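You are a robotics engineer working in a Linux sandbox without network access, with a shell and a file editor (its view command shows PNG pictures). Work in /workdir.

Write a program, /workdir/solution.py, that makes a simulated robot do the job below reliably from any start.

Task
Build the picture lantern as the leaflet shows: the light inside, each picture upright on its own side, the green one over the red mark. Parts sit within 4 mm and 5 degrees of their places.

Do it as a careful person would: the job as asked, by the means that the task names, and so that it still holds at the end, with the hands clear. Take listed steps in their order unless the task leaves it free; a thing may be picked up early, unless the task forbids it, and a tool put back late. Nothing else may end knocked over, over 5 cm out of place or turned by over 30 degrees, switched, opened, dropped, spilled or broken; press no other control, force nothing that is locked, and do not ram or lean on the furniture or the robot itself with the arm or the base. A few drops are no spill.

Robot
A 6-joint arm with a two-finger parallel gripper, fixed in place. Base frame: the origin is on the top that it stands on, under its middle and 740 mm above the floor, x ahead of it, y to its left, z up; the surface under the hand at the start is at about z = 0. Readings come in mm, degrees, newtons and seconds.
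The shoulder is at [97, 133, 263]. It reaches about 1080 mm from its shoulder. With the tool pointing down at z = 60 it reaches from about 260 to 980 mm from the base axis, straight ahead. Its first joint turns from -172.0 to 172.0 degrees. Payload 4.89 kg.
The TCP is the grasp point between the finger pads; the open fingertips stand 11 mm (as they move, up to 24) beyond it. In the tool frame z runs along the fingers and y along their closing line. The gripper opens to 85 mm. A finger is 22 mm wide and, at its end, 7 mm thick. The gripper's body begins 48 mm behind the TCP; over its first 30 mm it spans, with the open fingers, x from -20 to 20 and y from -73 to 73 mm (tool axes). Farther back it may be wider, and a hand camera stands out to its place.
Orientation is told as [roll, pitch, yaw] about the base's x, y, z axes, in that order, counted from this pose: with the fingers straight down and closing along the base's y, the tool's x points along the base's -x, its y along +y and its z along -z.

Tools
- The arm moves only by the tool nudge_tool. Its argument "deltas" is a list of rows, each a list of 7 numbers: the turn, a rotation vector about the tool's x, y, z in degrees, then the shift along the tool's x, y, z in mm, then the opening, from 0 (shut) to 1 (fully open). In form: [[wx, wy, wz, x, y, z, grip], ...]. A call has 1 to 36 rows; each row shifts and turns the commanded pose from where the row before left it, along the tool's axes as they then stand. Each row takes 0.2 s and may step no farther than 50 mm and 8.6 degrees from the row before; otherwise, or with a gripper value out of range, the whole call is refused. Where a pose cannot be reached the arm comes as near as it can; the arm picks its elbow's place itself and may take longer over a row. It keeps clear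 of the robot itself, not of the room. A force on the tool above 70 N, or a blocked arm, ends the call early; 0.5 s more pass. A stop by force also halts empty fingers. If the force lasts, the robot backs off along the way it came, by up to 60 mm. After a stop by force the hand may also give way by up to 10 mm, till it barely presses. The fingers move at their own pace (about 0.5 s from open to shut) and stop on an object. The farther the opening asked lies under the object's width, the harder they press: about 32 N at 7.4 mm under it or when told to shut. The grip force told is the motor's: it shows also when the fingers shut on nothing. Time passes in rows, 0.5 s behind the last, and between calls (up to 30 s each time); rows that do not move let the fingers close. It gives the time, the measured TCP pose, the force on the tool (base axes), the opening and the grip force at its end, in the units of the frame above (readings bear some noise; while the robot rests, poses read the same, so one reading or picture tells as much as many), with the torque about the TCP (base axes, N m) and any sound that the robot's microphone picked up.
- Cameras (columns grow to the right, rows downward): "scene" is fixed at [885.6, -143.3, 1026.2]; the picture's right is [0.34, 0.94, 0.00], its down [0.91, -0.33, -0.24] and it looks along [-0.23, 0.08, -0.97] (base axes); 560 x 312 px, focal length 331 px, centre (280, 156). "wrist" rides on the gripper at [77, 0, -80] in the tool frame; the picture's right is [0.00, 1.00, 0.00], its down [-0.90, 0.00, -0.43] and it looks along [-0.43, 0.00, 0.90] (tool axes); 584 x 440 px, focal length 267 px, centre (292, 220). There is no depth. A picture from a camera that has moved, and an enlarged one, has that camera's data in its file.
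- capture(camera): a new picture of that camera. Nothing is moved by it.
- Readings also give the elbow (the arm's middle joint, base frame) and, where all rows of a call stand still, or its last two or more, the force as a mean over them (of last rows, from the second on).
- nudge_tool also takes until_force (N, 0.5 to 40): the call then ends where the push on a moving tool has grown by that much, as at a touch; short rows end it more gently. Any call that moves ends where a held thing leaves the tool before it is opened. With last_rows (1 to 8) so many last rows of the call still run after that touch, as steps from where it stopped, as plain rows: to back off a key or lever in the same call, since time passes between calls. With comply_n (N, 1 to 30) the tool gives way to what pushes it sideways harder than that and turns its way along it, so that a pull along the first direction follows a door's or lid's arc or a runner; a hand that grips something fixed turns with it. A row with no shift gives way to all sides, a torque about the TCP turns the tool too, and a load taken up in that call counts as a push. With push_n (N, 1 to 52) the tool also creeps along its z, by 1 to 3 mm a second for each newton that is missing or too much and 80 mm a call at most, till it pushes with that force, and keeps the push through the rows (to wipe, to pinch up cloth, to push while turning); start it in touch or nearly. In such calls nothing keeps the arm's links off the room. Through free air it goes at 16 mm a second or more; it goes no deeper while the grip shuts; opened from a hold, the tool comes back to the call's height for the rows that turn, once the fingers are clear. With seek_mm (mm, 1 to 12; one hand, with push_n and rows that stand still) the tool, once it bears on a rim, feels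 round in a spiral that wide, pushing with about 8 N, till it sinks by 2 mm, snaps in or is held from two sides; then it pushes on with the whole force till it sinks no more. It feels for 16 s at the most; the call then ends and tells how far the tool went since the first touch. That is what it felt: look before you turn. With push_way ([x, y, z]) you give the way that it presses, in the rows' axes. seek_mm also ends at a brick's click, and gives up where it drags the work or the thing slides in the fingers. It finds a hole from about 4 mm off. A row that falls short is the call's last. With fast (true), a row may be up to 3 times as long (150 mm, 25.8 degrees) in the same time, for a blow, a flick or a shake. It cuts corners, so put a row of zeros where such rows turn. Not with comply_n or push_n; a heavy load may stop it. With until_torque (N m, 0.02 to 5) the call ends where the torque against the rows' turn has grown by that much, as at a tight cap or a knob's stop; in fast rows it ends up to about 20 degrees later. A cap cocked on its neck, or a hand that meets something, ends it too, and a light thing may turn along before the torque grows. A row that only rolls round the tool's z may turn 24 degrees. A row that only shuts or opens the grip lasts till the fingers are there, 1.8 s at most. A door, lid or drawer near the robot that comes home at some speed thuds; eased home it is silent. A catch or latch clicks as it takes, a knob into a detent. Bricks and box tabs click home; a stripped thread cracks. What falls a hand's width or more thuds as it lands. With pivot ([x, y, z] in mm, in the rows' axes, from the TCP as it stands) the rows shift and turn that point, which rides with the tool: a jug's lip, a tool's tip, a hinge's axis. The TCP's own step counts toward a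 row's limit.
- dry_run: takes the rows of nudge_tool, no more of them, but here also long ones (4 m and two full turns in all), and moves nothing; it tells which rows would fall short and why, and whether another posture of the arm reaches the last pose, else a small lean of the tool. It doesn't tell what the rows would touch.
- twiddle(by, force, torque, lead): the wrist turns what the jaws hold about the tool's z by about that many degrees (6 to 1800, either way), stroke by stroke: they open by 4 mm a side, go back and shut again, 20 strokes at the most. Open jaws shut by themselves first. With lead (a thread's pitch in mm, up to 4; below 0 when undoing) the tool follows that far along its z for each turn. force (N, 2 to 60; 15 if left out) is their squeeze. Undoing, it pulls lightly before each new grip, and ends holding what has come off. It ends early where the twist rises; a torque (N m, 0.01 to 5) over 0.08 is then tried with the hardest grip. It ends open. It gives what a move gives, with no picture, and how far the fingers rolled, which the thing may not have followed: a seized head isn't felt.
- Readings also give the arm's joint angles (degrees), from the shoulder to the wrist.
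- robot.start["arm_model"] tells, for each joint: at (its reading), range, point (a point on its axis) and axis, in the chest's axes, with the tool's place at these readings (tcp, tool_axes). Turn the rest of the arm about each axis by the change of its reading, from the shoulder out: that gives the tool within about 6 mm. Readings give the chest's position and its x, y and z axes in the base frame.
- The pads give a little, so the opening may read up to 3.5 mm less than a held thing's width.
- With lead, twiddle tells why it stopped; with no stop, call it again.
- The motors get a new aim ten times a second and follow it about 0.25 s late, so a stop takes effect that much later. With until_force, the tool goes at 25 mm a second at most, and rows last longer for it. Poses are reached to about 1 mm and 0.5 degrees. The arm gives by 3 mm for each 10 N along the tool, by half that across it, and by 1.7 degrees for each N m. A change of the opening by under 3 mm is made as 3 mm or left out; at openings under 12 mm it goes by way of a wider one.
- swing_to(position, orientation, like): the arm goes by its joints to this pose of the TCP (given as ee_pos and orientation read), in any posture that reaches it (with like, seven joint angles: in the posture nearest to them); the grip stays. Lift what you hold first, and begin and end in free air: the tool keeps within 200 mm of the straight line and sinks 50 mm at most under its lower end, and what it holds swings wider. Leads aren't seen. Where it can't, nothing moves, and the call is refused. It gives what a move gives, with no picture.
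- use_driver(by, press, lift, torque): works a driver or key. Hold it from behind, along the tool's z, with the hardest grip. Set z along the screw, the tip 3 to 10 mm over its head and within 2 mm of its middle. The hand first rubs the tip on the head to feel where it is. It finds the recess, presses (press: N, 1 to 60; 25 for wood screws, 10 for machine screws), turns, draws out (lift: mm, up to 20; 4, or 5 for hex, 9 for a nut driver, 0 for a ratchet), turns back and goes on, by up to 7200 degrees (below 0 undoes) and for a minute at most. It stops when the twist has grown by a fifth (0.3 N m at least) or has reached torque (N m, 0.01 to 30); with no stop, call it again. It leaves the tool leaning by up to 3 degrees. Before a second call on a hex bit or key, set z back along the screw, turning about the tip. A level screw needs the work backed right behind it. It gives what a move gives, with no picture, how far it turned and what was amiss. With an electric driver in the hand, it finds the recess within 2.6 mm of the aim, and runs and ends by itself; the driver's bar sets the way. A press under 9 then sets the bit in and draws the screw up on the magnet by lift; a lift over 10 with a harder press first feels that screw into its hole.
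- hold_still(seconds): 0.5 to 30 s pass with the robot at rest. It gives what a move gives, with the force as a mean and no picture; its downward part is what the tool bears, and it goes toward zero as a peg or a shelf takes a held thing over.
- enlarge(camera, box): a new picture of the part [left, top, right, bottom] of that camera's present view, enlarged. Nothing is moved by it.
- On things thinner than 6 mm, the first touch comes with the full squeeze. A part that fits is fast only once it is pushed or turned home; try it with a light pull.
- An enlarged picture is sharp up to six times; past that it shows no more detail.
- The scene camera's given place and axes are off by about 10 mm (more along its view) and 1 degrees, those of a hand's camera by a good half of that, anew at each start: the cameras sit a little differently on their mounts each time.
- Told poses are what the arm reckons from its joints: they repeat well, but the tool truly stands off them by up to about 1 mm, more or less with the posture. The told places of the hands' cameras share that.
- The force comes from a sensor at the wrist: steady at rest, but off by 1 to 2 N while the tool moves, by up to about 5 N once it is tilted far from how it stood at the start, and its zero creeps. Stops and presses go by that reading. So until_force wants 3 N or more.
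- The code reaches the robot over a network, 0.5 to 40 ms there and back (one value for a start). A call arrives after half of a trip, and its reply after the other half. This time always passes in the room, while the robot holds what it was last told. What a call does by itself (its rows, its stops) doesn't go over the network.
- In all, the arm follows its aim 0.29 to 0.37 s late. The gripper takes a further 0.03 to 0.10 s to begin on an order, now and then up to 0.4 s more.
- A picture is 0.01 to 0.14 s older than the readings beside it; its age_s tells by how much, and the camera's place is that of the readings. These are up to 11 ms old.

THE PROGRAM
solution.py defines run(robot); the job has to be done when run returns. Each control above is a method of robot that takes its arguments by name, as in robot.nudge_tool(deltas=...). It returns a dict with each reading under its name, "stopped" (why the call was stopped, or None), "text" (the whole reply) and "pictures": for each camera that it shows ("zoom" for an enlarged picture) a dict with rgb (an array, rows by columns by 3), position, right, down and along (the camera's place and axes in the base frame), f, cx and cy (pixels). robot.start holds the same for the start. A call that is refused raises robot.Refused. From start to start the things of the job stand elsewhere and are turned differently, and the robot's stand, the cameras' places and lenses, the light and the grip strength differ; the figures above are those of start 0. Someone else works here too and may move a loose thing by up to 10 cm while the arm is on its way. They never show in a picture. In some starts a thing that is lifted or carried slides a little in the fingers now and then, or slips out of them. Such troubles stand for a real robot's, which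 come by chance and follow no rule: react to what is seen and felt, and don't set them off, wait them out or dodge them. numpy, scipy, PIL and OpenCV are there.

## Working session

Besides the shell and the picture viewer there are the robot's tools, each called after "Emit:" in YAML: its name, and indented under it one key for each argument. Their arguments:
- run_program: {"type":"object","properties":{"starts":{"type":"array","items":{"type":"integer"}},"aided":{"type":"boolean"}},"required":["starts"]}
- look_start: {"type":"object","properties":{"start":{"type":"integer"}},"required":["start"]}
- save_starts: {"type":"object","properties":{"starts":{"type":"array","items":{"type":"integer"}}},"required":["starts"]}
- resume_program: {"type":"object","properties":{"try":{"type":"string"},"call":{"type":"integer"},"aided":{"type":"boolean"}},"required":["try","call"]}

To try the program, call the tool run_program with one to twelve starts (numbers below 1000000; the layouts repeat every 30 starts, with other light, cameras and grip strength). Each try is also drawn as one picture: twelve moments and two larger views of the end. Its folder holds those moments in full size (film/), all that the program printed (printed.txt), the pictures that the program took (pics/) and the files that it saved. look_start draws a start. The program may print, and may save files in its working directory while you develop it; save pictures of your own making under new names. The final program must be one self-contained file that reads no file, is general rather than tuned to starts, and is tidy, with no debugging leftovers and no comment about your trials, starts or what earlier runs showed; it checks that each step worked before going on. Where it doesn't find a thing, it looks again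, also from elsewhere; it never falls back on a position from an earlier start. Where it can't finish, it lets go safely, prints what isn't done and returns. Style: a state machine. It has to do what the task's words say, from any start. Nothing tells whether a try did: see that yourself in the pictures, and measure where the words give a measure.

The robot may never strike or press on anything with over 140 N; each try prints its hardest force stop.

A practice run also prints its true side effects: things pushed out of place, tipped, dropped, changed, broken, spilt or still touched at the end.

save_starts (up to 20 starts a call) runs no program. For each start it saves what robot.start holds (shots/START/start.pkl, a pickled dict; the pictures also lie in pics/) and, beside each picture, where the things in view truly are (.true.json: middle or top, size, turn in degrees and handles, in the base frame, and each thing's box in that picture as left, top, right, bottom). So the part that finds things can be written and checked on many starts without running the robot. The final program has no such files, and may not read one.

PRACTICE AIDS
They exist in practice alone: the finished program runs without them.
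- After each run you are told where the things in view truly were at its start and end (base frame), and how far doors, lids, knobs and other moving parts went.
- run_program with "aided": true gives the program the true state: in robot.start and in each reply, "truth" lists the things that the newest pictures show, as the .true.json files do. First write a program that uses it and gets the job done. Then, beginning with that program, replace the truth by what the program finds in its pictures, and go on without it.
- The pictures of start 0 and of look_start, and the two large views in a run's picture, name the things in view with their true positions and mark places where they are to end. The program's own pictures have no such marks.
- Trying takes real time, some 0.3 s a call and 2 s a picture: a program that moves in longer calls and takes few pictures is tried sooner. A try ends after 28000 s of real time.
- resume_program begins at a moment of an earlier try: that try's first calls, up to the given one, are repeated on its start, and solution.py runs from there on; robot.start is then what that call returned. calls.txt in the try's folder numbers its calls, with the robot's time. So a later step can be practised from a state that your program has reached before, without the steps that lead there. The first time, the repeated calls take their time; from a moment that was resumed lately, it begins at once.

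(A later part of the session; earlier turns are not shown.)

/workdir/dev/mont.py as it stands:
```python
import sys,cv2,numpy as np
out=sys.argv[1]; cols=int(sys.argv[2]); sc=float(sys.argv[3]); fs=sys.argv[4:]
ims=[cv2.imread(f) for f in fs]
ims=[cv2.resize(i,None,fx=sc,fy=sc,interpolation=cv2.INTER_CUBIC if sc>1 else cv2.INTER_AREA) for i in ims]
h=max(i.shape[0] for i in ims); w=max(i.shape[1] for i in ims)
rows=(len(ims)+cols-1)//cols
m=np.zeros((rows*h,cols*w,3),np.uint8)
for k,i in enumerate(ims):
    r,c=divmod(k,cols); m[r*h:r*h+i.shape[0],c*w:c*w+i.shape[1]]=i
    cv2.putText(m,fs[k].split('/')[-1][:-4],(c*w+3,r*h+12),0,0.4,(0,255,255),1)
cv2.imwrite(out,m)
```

View /workdir/dev/m.png

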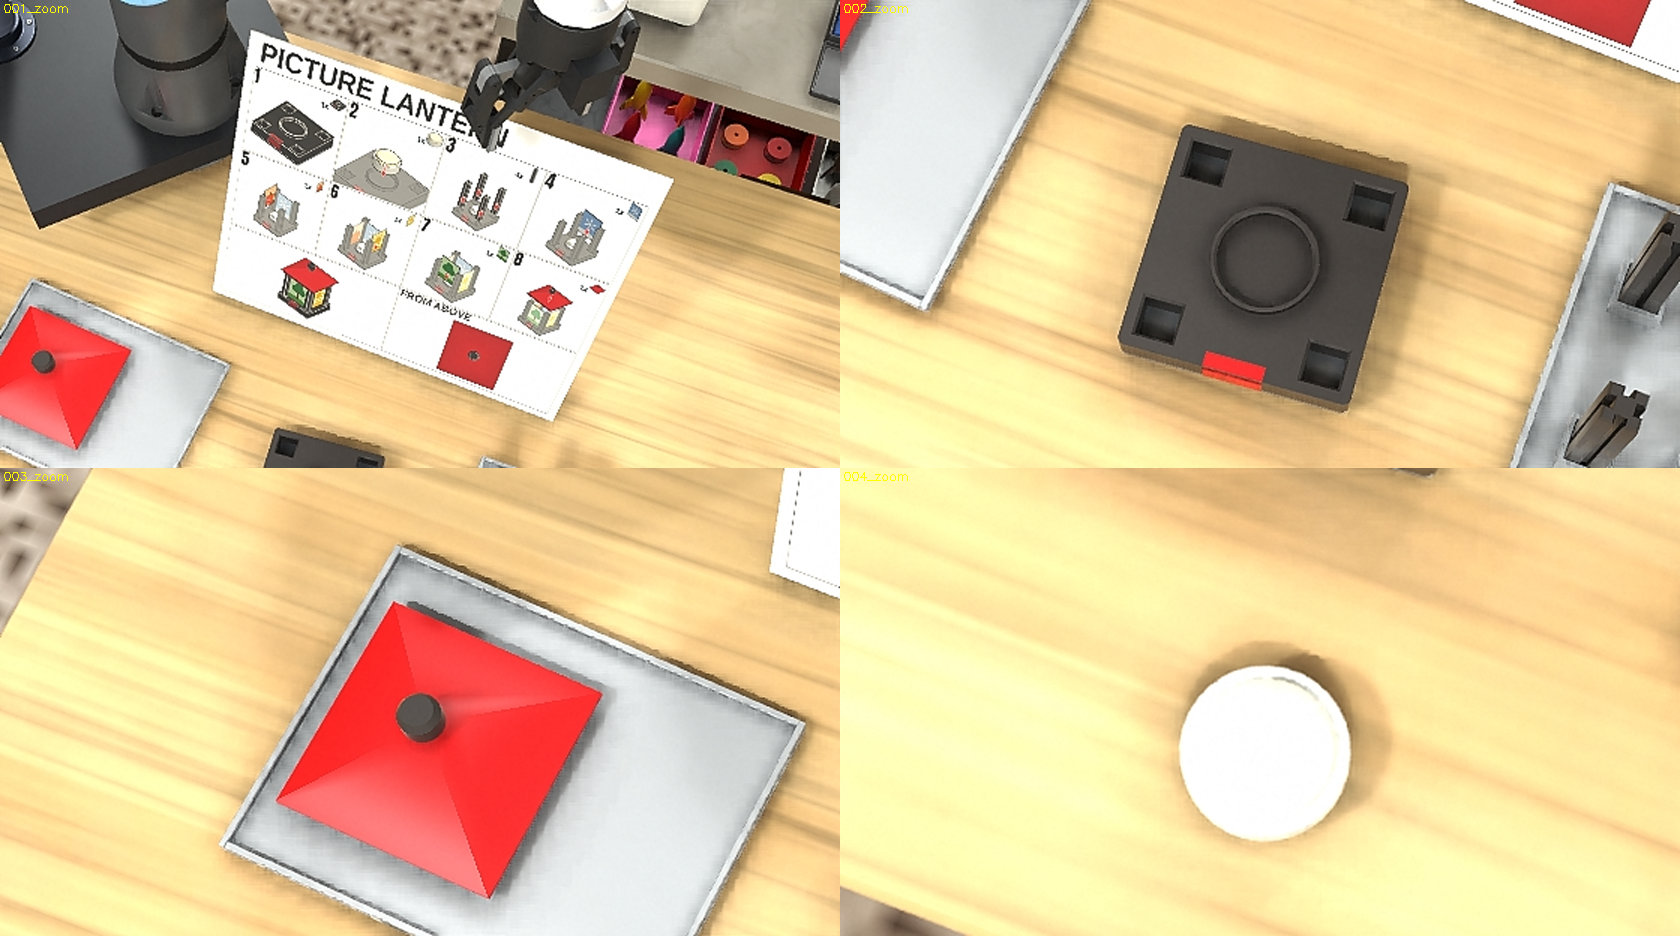

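```bash
cd /workdir; cat > dev/lib0.py <<'E'
import numpy as np, cv2, pickle
from scipy.spatial.transform import Rotation as Rot
R0=np.diag([-1.,1,-1])
def rot_of(r): return Rot.from_euler('xyz',r['orientation'],degrees=True).as_matrix()@R0
def down(yaw,pitch=0): return Rot.from_euler('xyz',[0,pitch,yaw],degrees=True).as_matrix()@R0
def U(a): return np.array([np.cos(np.radians(a)),np.sin(np.radians(a)),0])
class Arm:
    def __init__(s,robot):
        s.r=robot; s.last=robot.start; s.p=np.array(robot.start['ee_pos'],float); s.R=rot_of(robot.start); s.g=1.0
    def sync(s):
        s.p=np.array(s.last['ee_pos'],float); s.R=rot_of(s.last)
    def rows(s,p,R,step=40,astep=8):
        p=np.array(p,float); rv=Rot.from_matrix(s.R.T@R).as_rotvec()
        n=max(1,int(np.ceil(max(np.linalg.norm(p-s.p)/step,np.degrees(np.linalg.norm(rv))/astep))))
        out=[];Rc=s.R.copy();d=(p-s.p)/n
        for i in range(n):
            out.append(list(np.degrees(rv/n))+list(Rc.T@d)+[s.g]); Rc=Rc@Rot.from_rotvec(rv/n).as_matrix()
        s.p=p;s.R=R
        return [[float(v) for v in r] for r in out]
    def go(s,p,R=None,step=40,**k):
        rows=s.rows(p,s.R if R is None else R,step)
        for i in range(0,len(rows),36):
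            s.last=s.r.nudge_tool(deltas=rows[i:i+36],**k)
        r=s.last
        print('go',np.round(s.p,1),'->',r['ee_pos'],r['orientation'],'F',r['force'],'T',r['torque'],'op',r['opening'],r['gripper_force'],r['stopped'],r['clock'],list(r['pictures']))
        if r['stopped']: s.sync()
        return r
    def grip(s,g,n=1):
        s.g=g; s.last=r=s.r.nudge_tool(deltas=[[0,0,0,0,0,0,g]]*n)
        print('grip',g,'->',r['ee_pos'],r['orientation'],'F',r['force'],'T',r['torque'],'op',r['opening'],r['gripper_force'],r['stopped'],r['clock'])
        return r
def proj(p,X):
    d=np.array(X)-p['position']; z=d@p['along']
    return np.array([p['cx']+p['f']*(d@p['right'])/z,p['cy']+p['f']*(d@p['down'])/z])
def zoom(robot,cam,p,X,k):
    c=proj(p,X);H,W=p['rgb'].shape[:2];w=W/k/2;h=H/k/2
    c=np.clip(c,[w,h],[W-w,H-h])
    return robot.enlarge(camera=cam,box=[float(c[0]-w),float(c[1]-h),float(c[0]+w),float(c[1]+h)])
E
cat dev/lib0.py > solution.py; cat >> solution.py <<'E'
def run(robot):
    tr=robot.start['truth']
    T=lambda n:[t for t in tr if t['name']==n]
    a=Arm(robot)
    a.go([a.p[0],a.p[1],400])
    L=T('leaflet')[0]; c=np.array(L['centre']); n=U(L['yaw']-90)
    a.go(c+n*130+[0,0,200],down(L['yaw']+90,-15))
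    print(a.last['text'])
    p=robot.capture(camera='wrist')['pictures']['wrist']
    u=U(L['yaw']); up=-n*np.sin(np.radians(30))+np.array([0,0,np.cos(np.radians(30))])
    for v in (70,-20,-100):
        for w in (-105,105):
            zoom(robot,'wrist',p,c+u*w+up*v,3)
    P=np.array([t['centre'] for t in T('grooved post')]).mean(0)
    a.go([P[0],P[1],300],down(45))
    a.go([P[0],P[1],200],down(45))
    p=robot.capture(camera='wrist')['pictures']['wrist']
    for t in T('grooved post'):
        zoom(robot,'wrist',p,np.array(t['centre'])+[0,0,50],4)
    P=np.array([t['centre'] for t in T('picture panel')]).mean(0)
    a.go([P[0],P[1],200],down(45))
    p=robot.capture(camera='wrist')['pictures']['wrist']
    zoom(robot,'wrist',p,P,2)
    a.go([P[0],P[1],200],down(135))
    p=robot.capture(camera='wrist')['pictures']['wrist']
    zoom(robot,'wrist',p,P,2)
    B=T('lantern base')[0];P=np.array(B['centre'])
    a.go([P[0],P[1],200],down(B['yaw']+90))
    a.go([P[0],P[1],100],down(B['yaw']+90))
    p=robot.capture(camera='wrist')['pictures']['wrist']
    zoom(robot,'wrist',p,P,2)
E
```

```text
(no output)
```

Emit:
run_program:
  starts: [0]
  aided: true

```text
start 0: the program ran to its end; ended at 19 s after 26 calls; force stops 0; side effects: none; picture: runs/005_start0/film.png
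truly, at the start (base frame, mm): lantern base middle [600.0, -44.0, 17.0], turned 39.0 degrees; puck light middle [696.0, -160.0, 13.0], turned -117.0 degrees; lantern roof middle [309.0, -262.0, 34.0], turned 37.0 degrees; grooved post middle [679.0, 156.0, 64.0], turned 45.0 degrees; picture panel middle [809.0, 253.0, 49.0], turned 45.0 degrees; grooved post middle [720.0, 197.0, 64.0], turned 45.0 degrees; picture panel middle [874.0, 188.0, 49.0], turned 45.0 degrees; grooved post middle [742.0, 92.0, 64.0], turned 45.0 degrees; picture panel middle [776.0, 286.0, 49.0], turned 45.0 degrees; grooved post middle [783.0, 133.0, 64.0], turned 45.0 degrees; picture panel middle [840.0, 222.0, 49.0], turned 45.0 degrees; leaflet middle [394.0, 178.0, 133.0], turned 40.0 degrees; lantern panel tray middle [778.0, 191.0, 11.0], turned 45.0 degrees
truly, at the end (base frame, mm): lantern base middle [600.0, -44.0, 17.0], turned 39.0 degrees; puck light middle [696.0, -160.0, 13.0], turned -117.0 degrees; lantern roof middle [309.0, -262.0, 34.0], turned 37.0 degrees; grooved post middle [679.0, 156.0, 64.0], turned 45.0 degrees; picture panel middle [809.0, 253.0, 49.0], turned 45.0 degrees; grooved post middle [720.0, 197.0, 64.0], turned 45.0 degrees; picture panel middle [874.0, 188.0, 49.0], turned 45.0 degrees; grooved post middle [742.0, 92.0, 64.0], turned 45.0 degrees; picture panel middle [776.0, 286.0, 49.0], turned 45.0 degrees; grooved post middle [783.0, 133.0, 64.0], turned 45.0 degrees; picture panel middle [840.0, 222.0, 49.0], turned 45.0 degrees; leaflet middle [394.0, 178.0, 133.0], turned 40.0 degrees; lantern panel tray middle [778.0, 191.0, 11.0], turned 45.0 degrees; lantern roof tray middle [345.0, -235.0, 5.0], turned 37.0 degrees
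go [565.5  -0.8 400. ] -> [565.3, -1.0, 400.2] [-0.1, -0.1, 0.0] F [-0.1, 0.2, -0.4] T [-0.04, -0.02, -0.01] op 85.2 0.0 None 1.0 []
go [477.6  78.4 333. ] -> [477.5, 78.4, 333.2] [0.0, -14.8, 130.3] F [-0.1, -0.1, 0.5] T [0.02, -0.05, 0.0] op 85.2 0.0 None 5.0 []
clock: 5.0
ee_pos: [477.5, 78.4, 333.2]
orientation: [0.0, -14.8, 130.3]
force: [-0.1, -0.1, 0.5]
torque: [0.02, -0.05, 0.0]
opening: 85.2
gripper_force: 0.0
joint angles: [-13.1, -5.2, 0.0, 109.7, 92.5, 81.2, -144.3]
elbow: [24.1, 15.9, 686.1]
joints allow a turn about the tool's z of: [320.0, -30.0]
chest position: [-0.0, 0.0, 263.0]
chest axes: [[1.0, 0.0, 0.0], [0.0, 1.0, 0.0], [0.0, 0.0, 1.0]]
go [731.  144.5 300. ] -> [730.5, 144.3, 300.3] [0.2, 0.0, 44.9] F [-0.7, 0.1, 0.2] T [-0.03, -0.08, 0.0] op 85.2 0.0 None 7.9 []
go [731.  144.5 200. ] -> [730.5, 144.3, 200.6] [0.2, -0.1, 45.0] F [-0.4, 0.0, 0.5] T [0.0, -0.05, 0.02] op 85.2 0.0 None 9.1 []
go [824.8 237.2 200. ] -> [825.0, 236.9, 200.5] [0.2, -0.1, 45.0] F [-0.4, 0.4, -0.1] T [-0.06, -0.07, 0.0] op 85.2 0.1 None 11.3 []
go [824.8 237.2 200. ] -> [825.5, 236.3, 201.3] [0.2, -0.1, 134.8] F [-0.5, 0.1, -0.3] T [-0.04, -0.07, -0.01] op 85.2 0.0 None 14.3 []
go [600. -44. 200.] -> [600.2, -44.7, 200.5] [-0.3, 0.0, 129.1] F [-0.1, 0.3, -0.2] T [-0.05, -0.01, 0.01] op 85.2 0.1 None 17.8 []
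go [600. -44. 100.] -> [600.6, -44.0, 99.8] [-0.3, 0.0, 129.1] F [-0.3, 0.2, 0.2] T [-0.04, -0.03, 0.0] op 85.2 0.1 None 19.1 []
```

```bash
cd /workdir; ls runs/005_start0/pics/*.png; python3 dev/mont.py dev/m.png 3 1 $(ls runs/005_start0/pics/*.png | sed -n 3,9p);  python3 dev/mont.py dev/m2.png 3 1 $(ls runs/005_start0/pics/*.png | sed -n '10,$p')
```

```text
runs/005_start0/pics/000_scene.png
runs/005_start0/pics/000_wrist.png
runs/005_start0/pics/004_wrist.png
runs/005_start0/pics/005_zoom.png
runs/005_start0/pics/006_zoom.png
runs/005_start0/pics/007_zoom.png
runs/005_start0/pics/008_zoom.png
runs/005_start0/pics/009_zoom.png
runs/005_start0/pics/010_zoom.png
runs/005_start0/pics/013_wrist.png
runs/005_start0/pics/014_zoom.png
runs/005_start0/pics/015_zoom.png
runs/005_start0/pics/016_zoom.png
runs/005_start0/pics/017_zoom.png
runs/005_start0/pics/020_wrist.png
runs/005_start0/pics/021_zoom.png
runs/005_start0/pics/023_wrist.png
runs/005_start0/pics/024_zoom.png
runs/005_start0/pics/028_wrist.png
runs/005_start0/pics/029_zoom.png
```

View /workdir/dev/m.png

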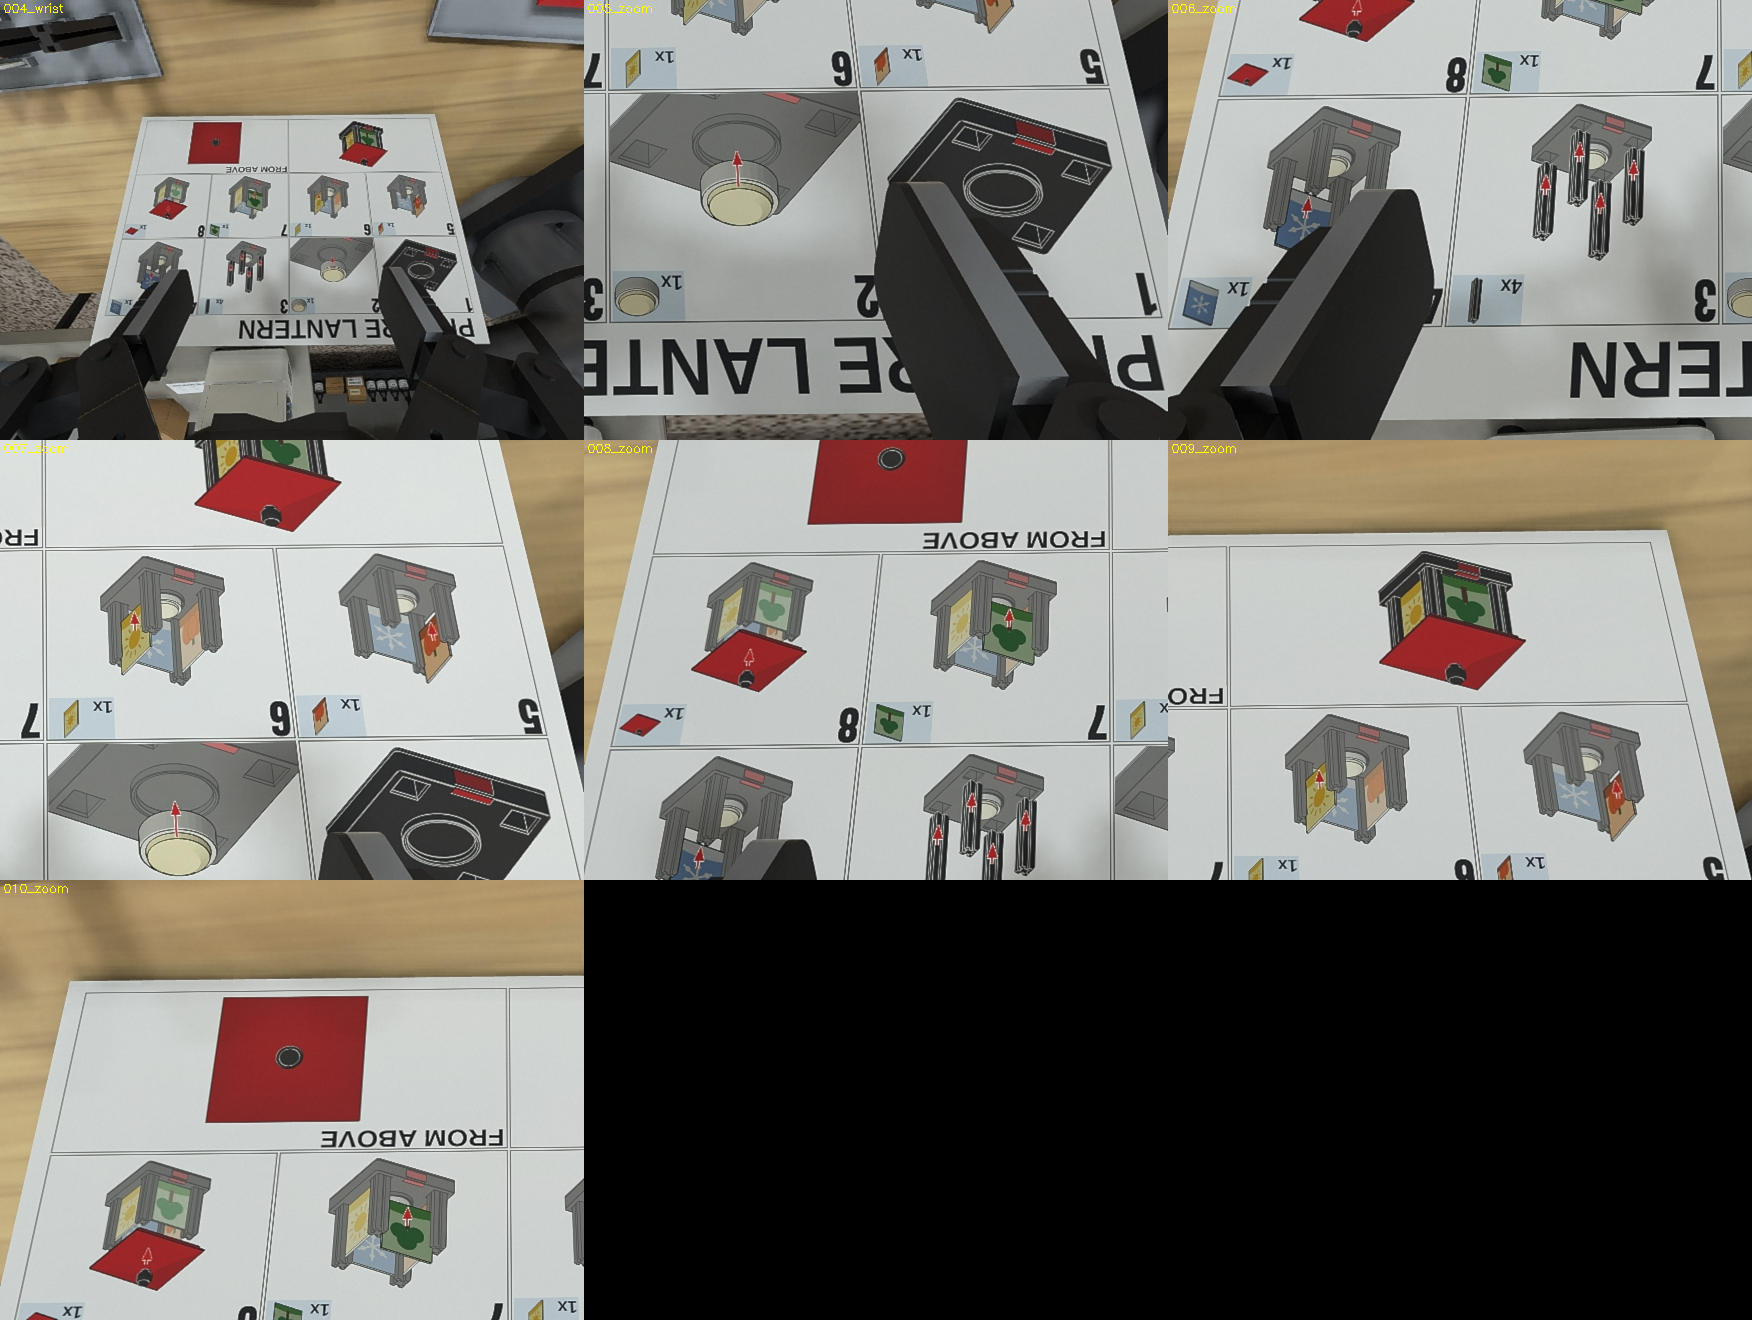

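View /workdir/dev/m2.png

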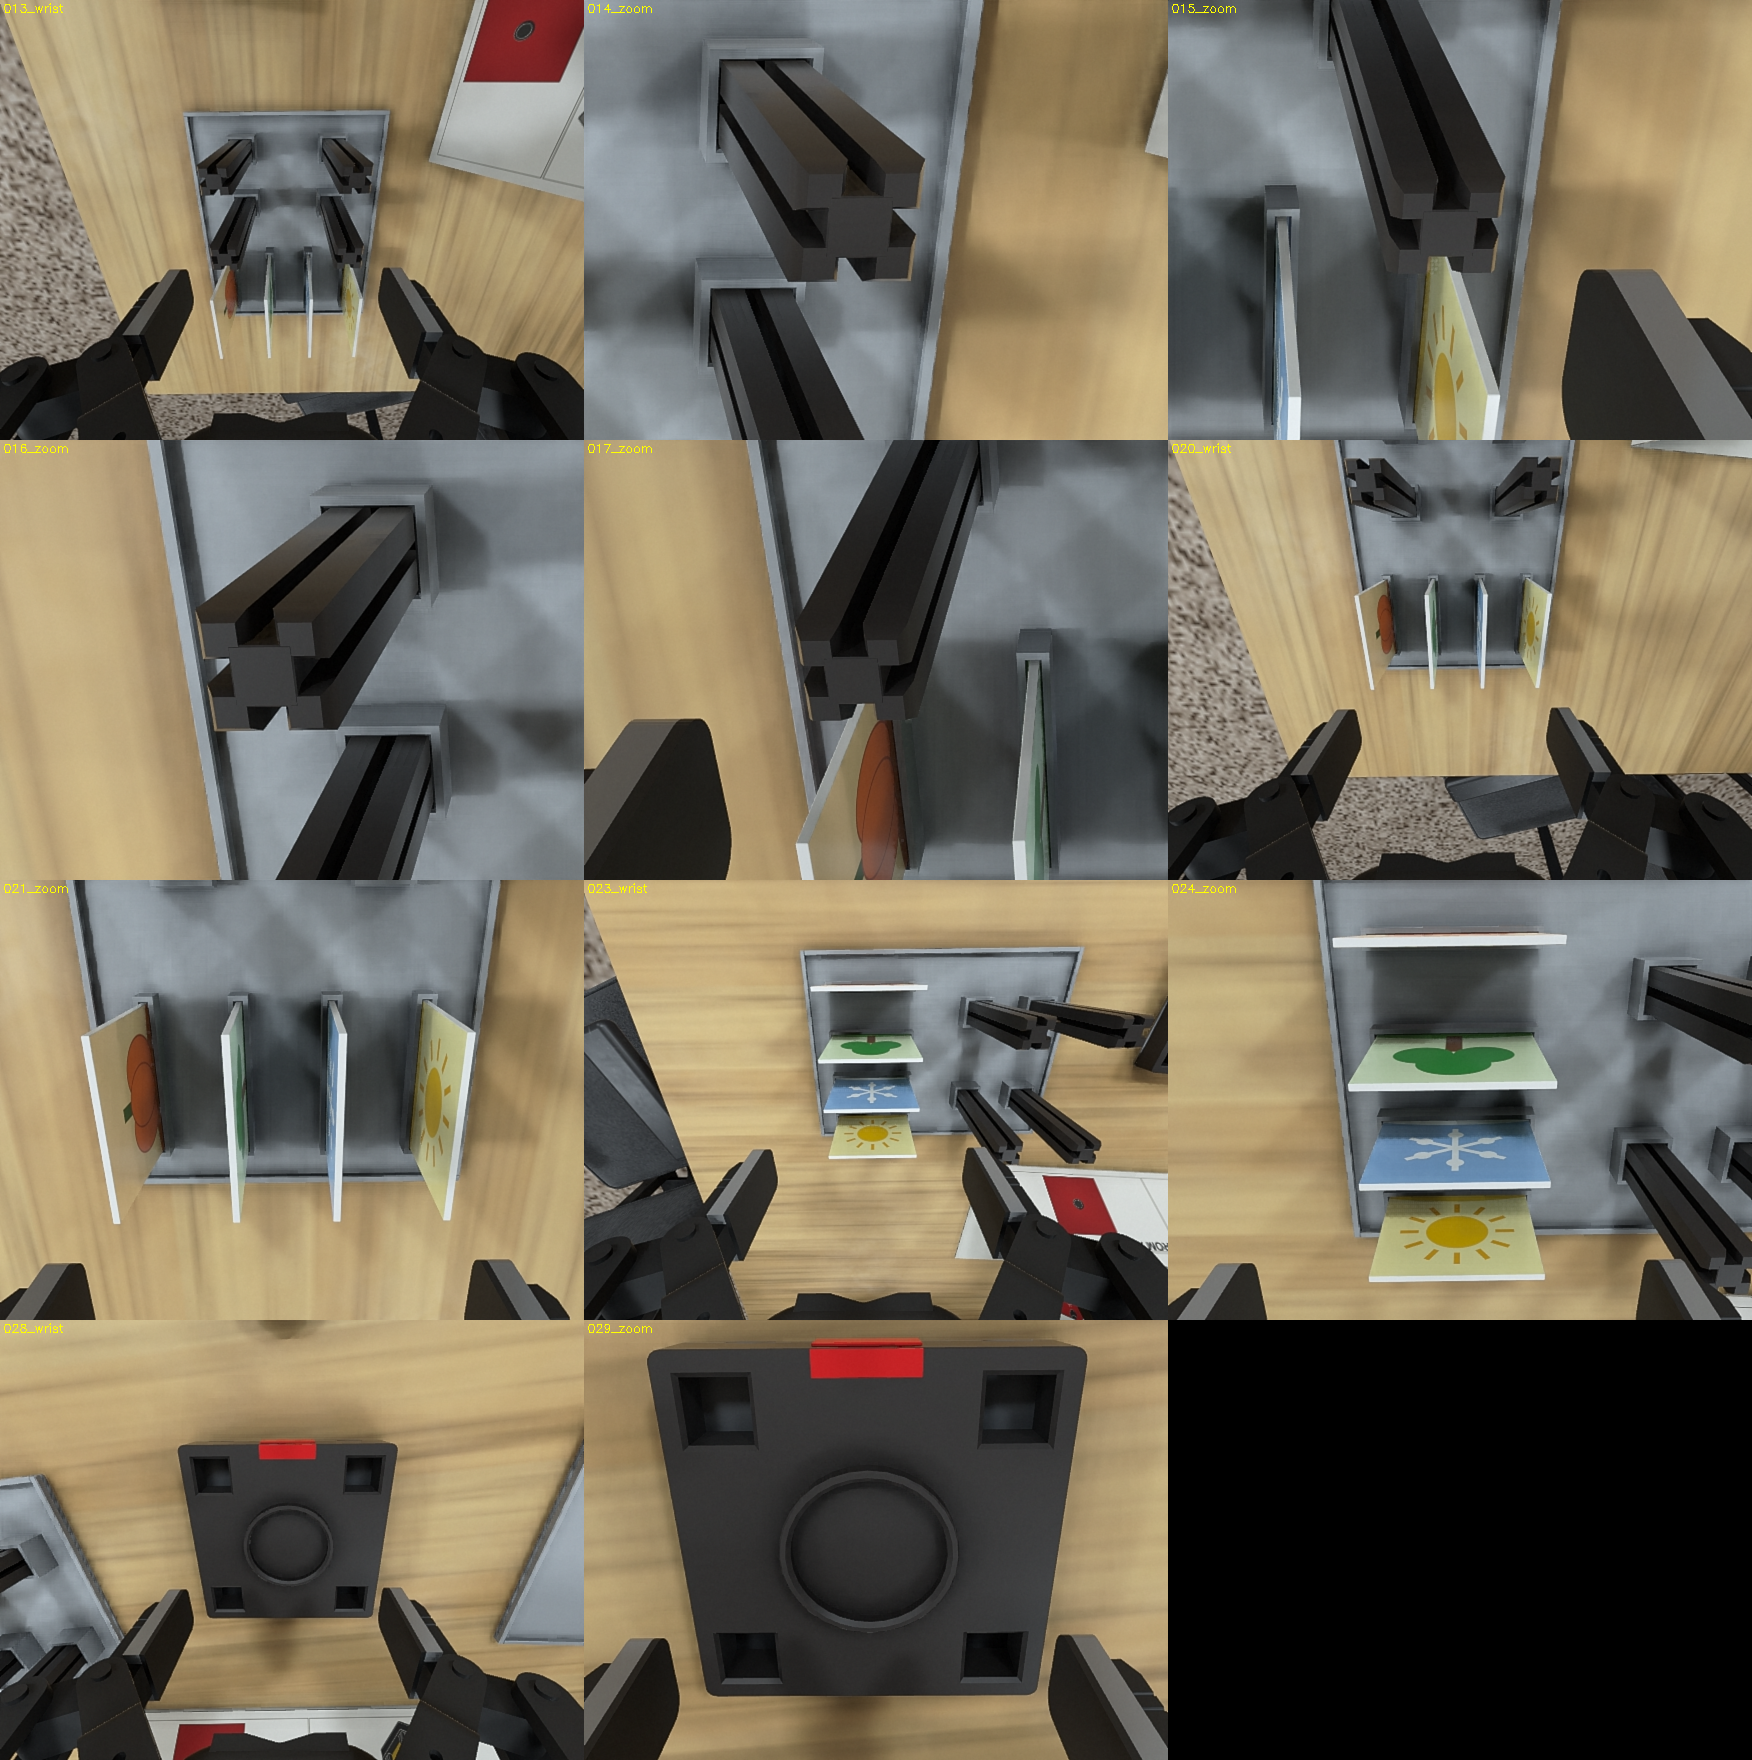

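```bash
cd /workdir; cat dev/lib0.py > solution.py; cat >> solution.py <<'E'
def run(robot):
    tr=robot.start['truth']
    T=lambda n:[t for t in tr if t['name']==n]
    a=Arm(robot); log=[]
    def shot(name,X,k):
        p=robot.capture(camera='wrist')['pictures']['wrist'] if k==1 else None
        if k>1:
            R=rot_of(a.last); C=np.array(a.last['ee_pos'])+R@[77,0,-80]
            p0=dict(position=C,right=R@[0,1,0],down=R@[-.902,0,-.431],along=R@[-.431,0,.902],f=266.9,cx=292,cy=220,rgb=np.zeros((440,584)))
            r=zoom(robot,'wrist',p0,X,k); p=r['pictures']['zoom']
            if not log: print(r['text'], list(r))
        log.append(dict(name=name,pic=p,ee=a.last['ee_pos'],ori=a.last['orientation'],q=a.last['joint angles'] if 'joint angles' in a.last else None))
    a.go([a.p[0],a.p[1],400])
    B=T('lantern base')[0];P=np.array(B['centre']);P[2]=28
    a.go([P[0],P[1],300],down(B['yaw']+90))
    for y,pitch,h in ((90,0,110),(45,0,110),(0,0,110),(0,25,130),(0,-15,130),(-45,0,160),(-90,0,110),(-90,25,200),(-180,0,110),(-90,0,250)):
        R=down(B['yaw']+y,pitch)
        a.go(P+[0,0,0]-R[:,2]*h,R)
        shot('base',P,min(6,(h+100)/100))
    a.go([P[0],P[1],250],down(45))
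    for n,hs in (('puck light',90),('lantern roof',130)):
      P=np.array(T(n)[0]['centre']); y0=T(n)[0]['yaw'] if n!='puck light' else 0
      a.go([P[0],P[1],250],down(y0))
      for y,pitch in ((0,0),(0,-35),(-60,0),(-90,25)):
        R=down(y0+y,pitch)
        a.go(P-R[:,2]*hs,R)
        shot(n,P,4 if n=='puck light' else 2)
      a.go([P[0],P[1],250],down(y0))
    pickle.dump(log,open('log.pkl','wb'))
E
```

```text
(no output)
```

Emit:
run_program:
  starts: [0]
  aided: true

```text
start 0: the program ran to its end; ended at 52 s after 43 calls; force stops 0; side effects: none; picture: runs/006_start0/film.png
truly, at the start (base frame, mm): lantern base middle [600.0, -44.0, 17.0], turned 39.0 degrees; puck light middle [696.0, -160.0, 13.0], turned -117.0 degrees; lantern roof middle [309.0, -262.0, 34.0], turned 37.0 degrees; grooved post middle [679.0, 156.0, 64.0], turned 45.0 degrees; picture panel middle [809.0, 253.0, 49.0], turned 45.0 degrees; grooved post middle [720.0, 197.0, 64.0], turned 45.0 degrees; picture panel middle [874.0, 188.0, 49.0], turned 45.0 degrees; grooved post middle [742.0, 92.0, 64.0], turned 45.0 degrees; picture panel middle [776.0, 286.0, 49.0], turned 45.0 degrees; grooved post middle [783.0, 133.0, 64.0], turned 45.0 degrees; picture panel middle [840.0, 222.0, 49.0], turned 45.0 degrees; leaflet middle [394.0, 178.0, 133.0], turned 40.0 degrees; lantern panel tray middle [778.0, 191.0, 11.0], turned 45.0 degrees
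truly, at the end (base frame, mm): lantern base middle [600.0, -44.0, 17.0], turned 39.0 degrees; puck light middle [696.0, -160.0, 13.0], turned -117.0 degrees; lantern roof middle [310.0, -264.0, 34.0], turned 36.0 degrees; grooved post middle [679.0, 156.0, 64.0], turned 45.0 degrees; picture panel middle [809.0, 253.0, 49.0], turned 45.0 degrees; grooved post middle [720.0, 197.0, 64.0], turned 45.0 degrees; picture panel middle [874.0, 188.0, 49.0], turned 45.0 degrees; grooved post middle [742.0, 92.0, 64.0], turned 45.0 degrees; picture panel middle [776.0, 286.0, 49.0], turned 45.0 degrees; grooved post middle [783.0, 133.0, 64.0], turned 45.0 degrees; picture panel middle [840.0, 222.0, 49.0], turned 45.0 degrees; lantern roof tray middle [347.0, -238.0, 5.0], turned 36.0 degrees
 [573.8, -65.2, 153.1] [-0.2, -15.2, 39.2] F [0.4, 0.3, -0.3] T [-0.03, 0.08, 0.0] op 85.2 0.1 None 13.2 []
go [600. -44. 188.] -> [600.4, -43.8, 187.7] [-0.1, 0.1, -6.2] F [-0.3, -0.1, -0.6] T [0.0, -0.04, -0.01] op 85.2 0.1 None 15.0 []
go [600. -44. 138.] -> [600.3, -43.9, 138.2] [-0.1, 0.2, -50.9] F [-0.4, -0.1, 0.6] T [0.01, -0.05, 0.0] op 85.2 0.1 None 16.8 []
go [ 653.2 -109.7  209.3] -> [653.4, -109.5, 209.8] [-0.1, 24.8, -50.9] F [-0.6, 0.4, -0.3] T [-0.02, -0.07, -0.02] op 85.2 0.1 None 18.2 []
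go [600. -44. 138.] -> [600.2, -44.0, 137.9] [-0.1, 0.0, -141.0] F [0.2, 0.1, 0.5] T [-0.03, 0.04, 0.02] op 85.2 0.0 None 21.2 []
go [600. -44. 278.] -> [600.1, -43.7, 278.1] [0.2, 0.0, -50.9] F [-0.1, -0.3, -0.5] T [0.04, 0.0, -0.01] op 85.2 0.0 None 24.2 []
go [600. -44. 250.] -> [600.7, -43.7, 250.6] [0.1, 0.0, 45.0] F [-0.2, 0.0, 0.0] T [0.01, -0.02, 0.01] op 85.2 0.0 None 27.2 []
go [ 696. -160.  250.] -> [696.1, -160.6, 250.4] [0.3, 0.2, 0.0] F [-0.5, 0.3, 0.0] T [-0.07, -0.05, 0.0] op 85.2 0.2 None 29.0 []
go [ 696. -160.  103.] -> [696.0, -160.4, 103.4] [0.2, 0.1, 0.2] F [-0.4, 0.4, 0.6] T [-0.08, -0.05, 0.01] op 85.2 0.0 None 30.4 []
go [ 644.4 -160.    86.7] -> [644.9, -159.7, 87.7] [0.0, -35.0, 0.2] F [0.6, -0.4, 0.6] T [0.03, 0.14, 0.06] op 85.2 0.1 None 32.0 []
go [ 696. -160.  103.] -> [696.1, -159.9, 104.3] [0.2, 0.1, -59.8] F [-0.4, 0.4, 0.3] T [-0.1, -0.04, 0.01] op 85.2 0.0 None 34.4 []
go [ 696.  -198.    94.6] -> [696.5, -198.0, 96.1] [0.0, 25.1, -90.0] F [0.0, 0.1, -0.1] T [0.01, 0.01, 0.01] op 85.2 0.1 None 36.0 []
go [ 696. -160.  250.] -> [695.6, -160.3, 250.5] [0.3, 0.0, -0.1] F [0.0, -0.1, -0.6] T [0.0, 0.01, 0.0] op 85.2 0.0 None 39.0 []
go [ 309. -262.  250.] -> [309.4, -261.8, 250.5] [-0.1, -0.2, 37.2] F [0.2, 0.5, -0.3] T [-0.07, 0.03, 0.0] op 85.2 0.0 None 42.0 []
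go [ 309. -262.  164.] -> [308.9, -262.5, 164.1] [0.0, -0.1, 37.2] F [0.2, 0.0, 0.7] T [-0.01, 0.03, 0.02] op 85.2 0.0 None 43.2 []
go [ 249.4 -306.9  140.5] -> [249.3, -307.2, 140.6] [0.0, -35.2, 36.9] F [0.2, -0.3, 0.5] T [0.02, 0.07, 0.06] op 85.2 0.0 None 44.8 []
go [ 309. -262.  164.] -> [309.5, -263.0, 164.5] [-0.1, -0.2, -23.1] F [-0.6, 0.3, 0.1] T [-0.05, -0.05, 0.0] op 85.2 0.0 None 47.3 []
go [ 342.1 -305.9  151.8] -> [341.8, -306.2, 151.5] [0.2, 25.2, -52.7] F [-0.6, 0.2, -0.6] T [0.02, -0.08, 0.0] op 85.2 0.0 None 48.9 []
go [ 309. -262.  250.] -> [309.6, -262.4, 250.6] [0.2, -0.2, 36.9] F [-0.2, -0.1, -0.5] T [0.02, -0.04, 0.0] op 85.2 0.1 None 51.9 []
```

```bash
cd /workdir; head -c 1500 runs/006_start0/printed.txt; python3 dev/mont.py dev/m.png 4 0.8 $(ls runs/006_start0/pics/*zoom.png)
```

```text
go [565.5  -0.8 400. ] -> [565.3, -0.9, 399.8] [0.0, -0.1, 0.0] F [0.1, 0.0, -0.5] T [-0.01, 0.02, -0.01] op 85.2 0.0 None 1.0 []
go [600. -44. 300.] -> [600.0, -44.0, 300.0] [0.0, -0.2, 129.0] F [-0.3, 1.0, 0.6] T [-0.15, -0.05, 0.02] op 85.2 0.0 None 5.0 []
go [600. -44. 138.] -> [600.1, -44.1, 137.5] [0.1, -0.2, 128.9] F [-0.6, 0.1, 0.7] T [-0.01, -0.08, 0.02] op 85.2 0.1 None 6.6 []
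2.10 times; it has an f, cx and cy of its own ['stopped', 'text', '2.10 times; it has an f, cx and cy of its own', 'truth', 'pictures']
go [600. -44. 138.] -> [600.2, -44.1, 137.7] [-0.1, -0.2, 84.2] F [0.1, 0.1, 0.5] T [-0.03, 0.01, 0.0] op 85.2 0.1 None 8.4 []
go [600. -44. 138.] -> [600.2, -44.1, 137.6] [-0.1, -0.2, 39.2] F [-0.3, 0.4, 0.4] T [-0.07, -0.03, 0.01] op 85.2 0.0 None 10.2 []
go [642.7  -9.4 145.8] -> [642.4, -8.7, 145.5] [-0.3, 25.1, 39.0] F [-0.4, -0.1, -0.7] T [-0.05, -0.05, 0.05] op 85.2 0.1 None 11.6 []
go [573.9 -65.2 153.6] -> [573.8, -65.2, 153.1] [-0.2, -15.2, 39.2] F [0.4, 0.3, -0.3] T [-0.03, 0.08, 0.0] op 85.2 0.1 None 13.2 []
go [600. -44. 188.] -> [600.4, -43.8, 187.7] [-0.1, 0.1, -6.2] F [-0.3, -0.1, -0.6] T [0.0, -0.04, -0.01] op 85.2 0.1 None 15.0 []
go [600. -44. 138.] -> [600.3, -43.9, 138.2] [-0.1, 0.2, -50.9] F [-0.4, -0.1, 0.6] T [0.01, -0.05, 0.0] op 85.2 0.1 None 16.8 []
go [ 653.2 -109.7  209.3] -> [653.4, -109.5, 209.8] [-0.1, 24.8, -50.9] F [-0.6, 0.4, -0.3] T [-0.02, -0.07, -0.02] op 85.2 0.1 None 18.2 []
go [600. -44. 138.] -> [600.2, -44.0, 137.9] [
```

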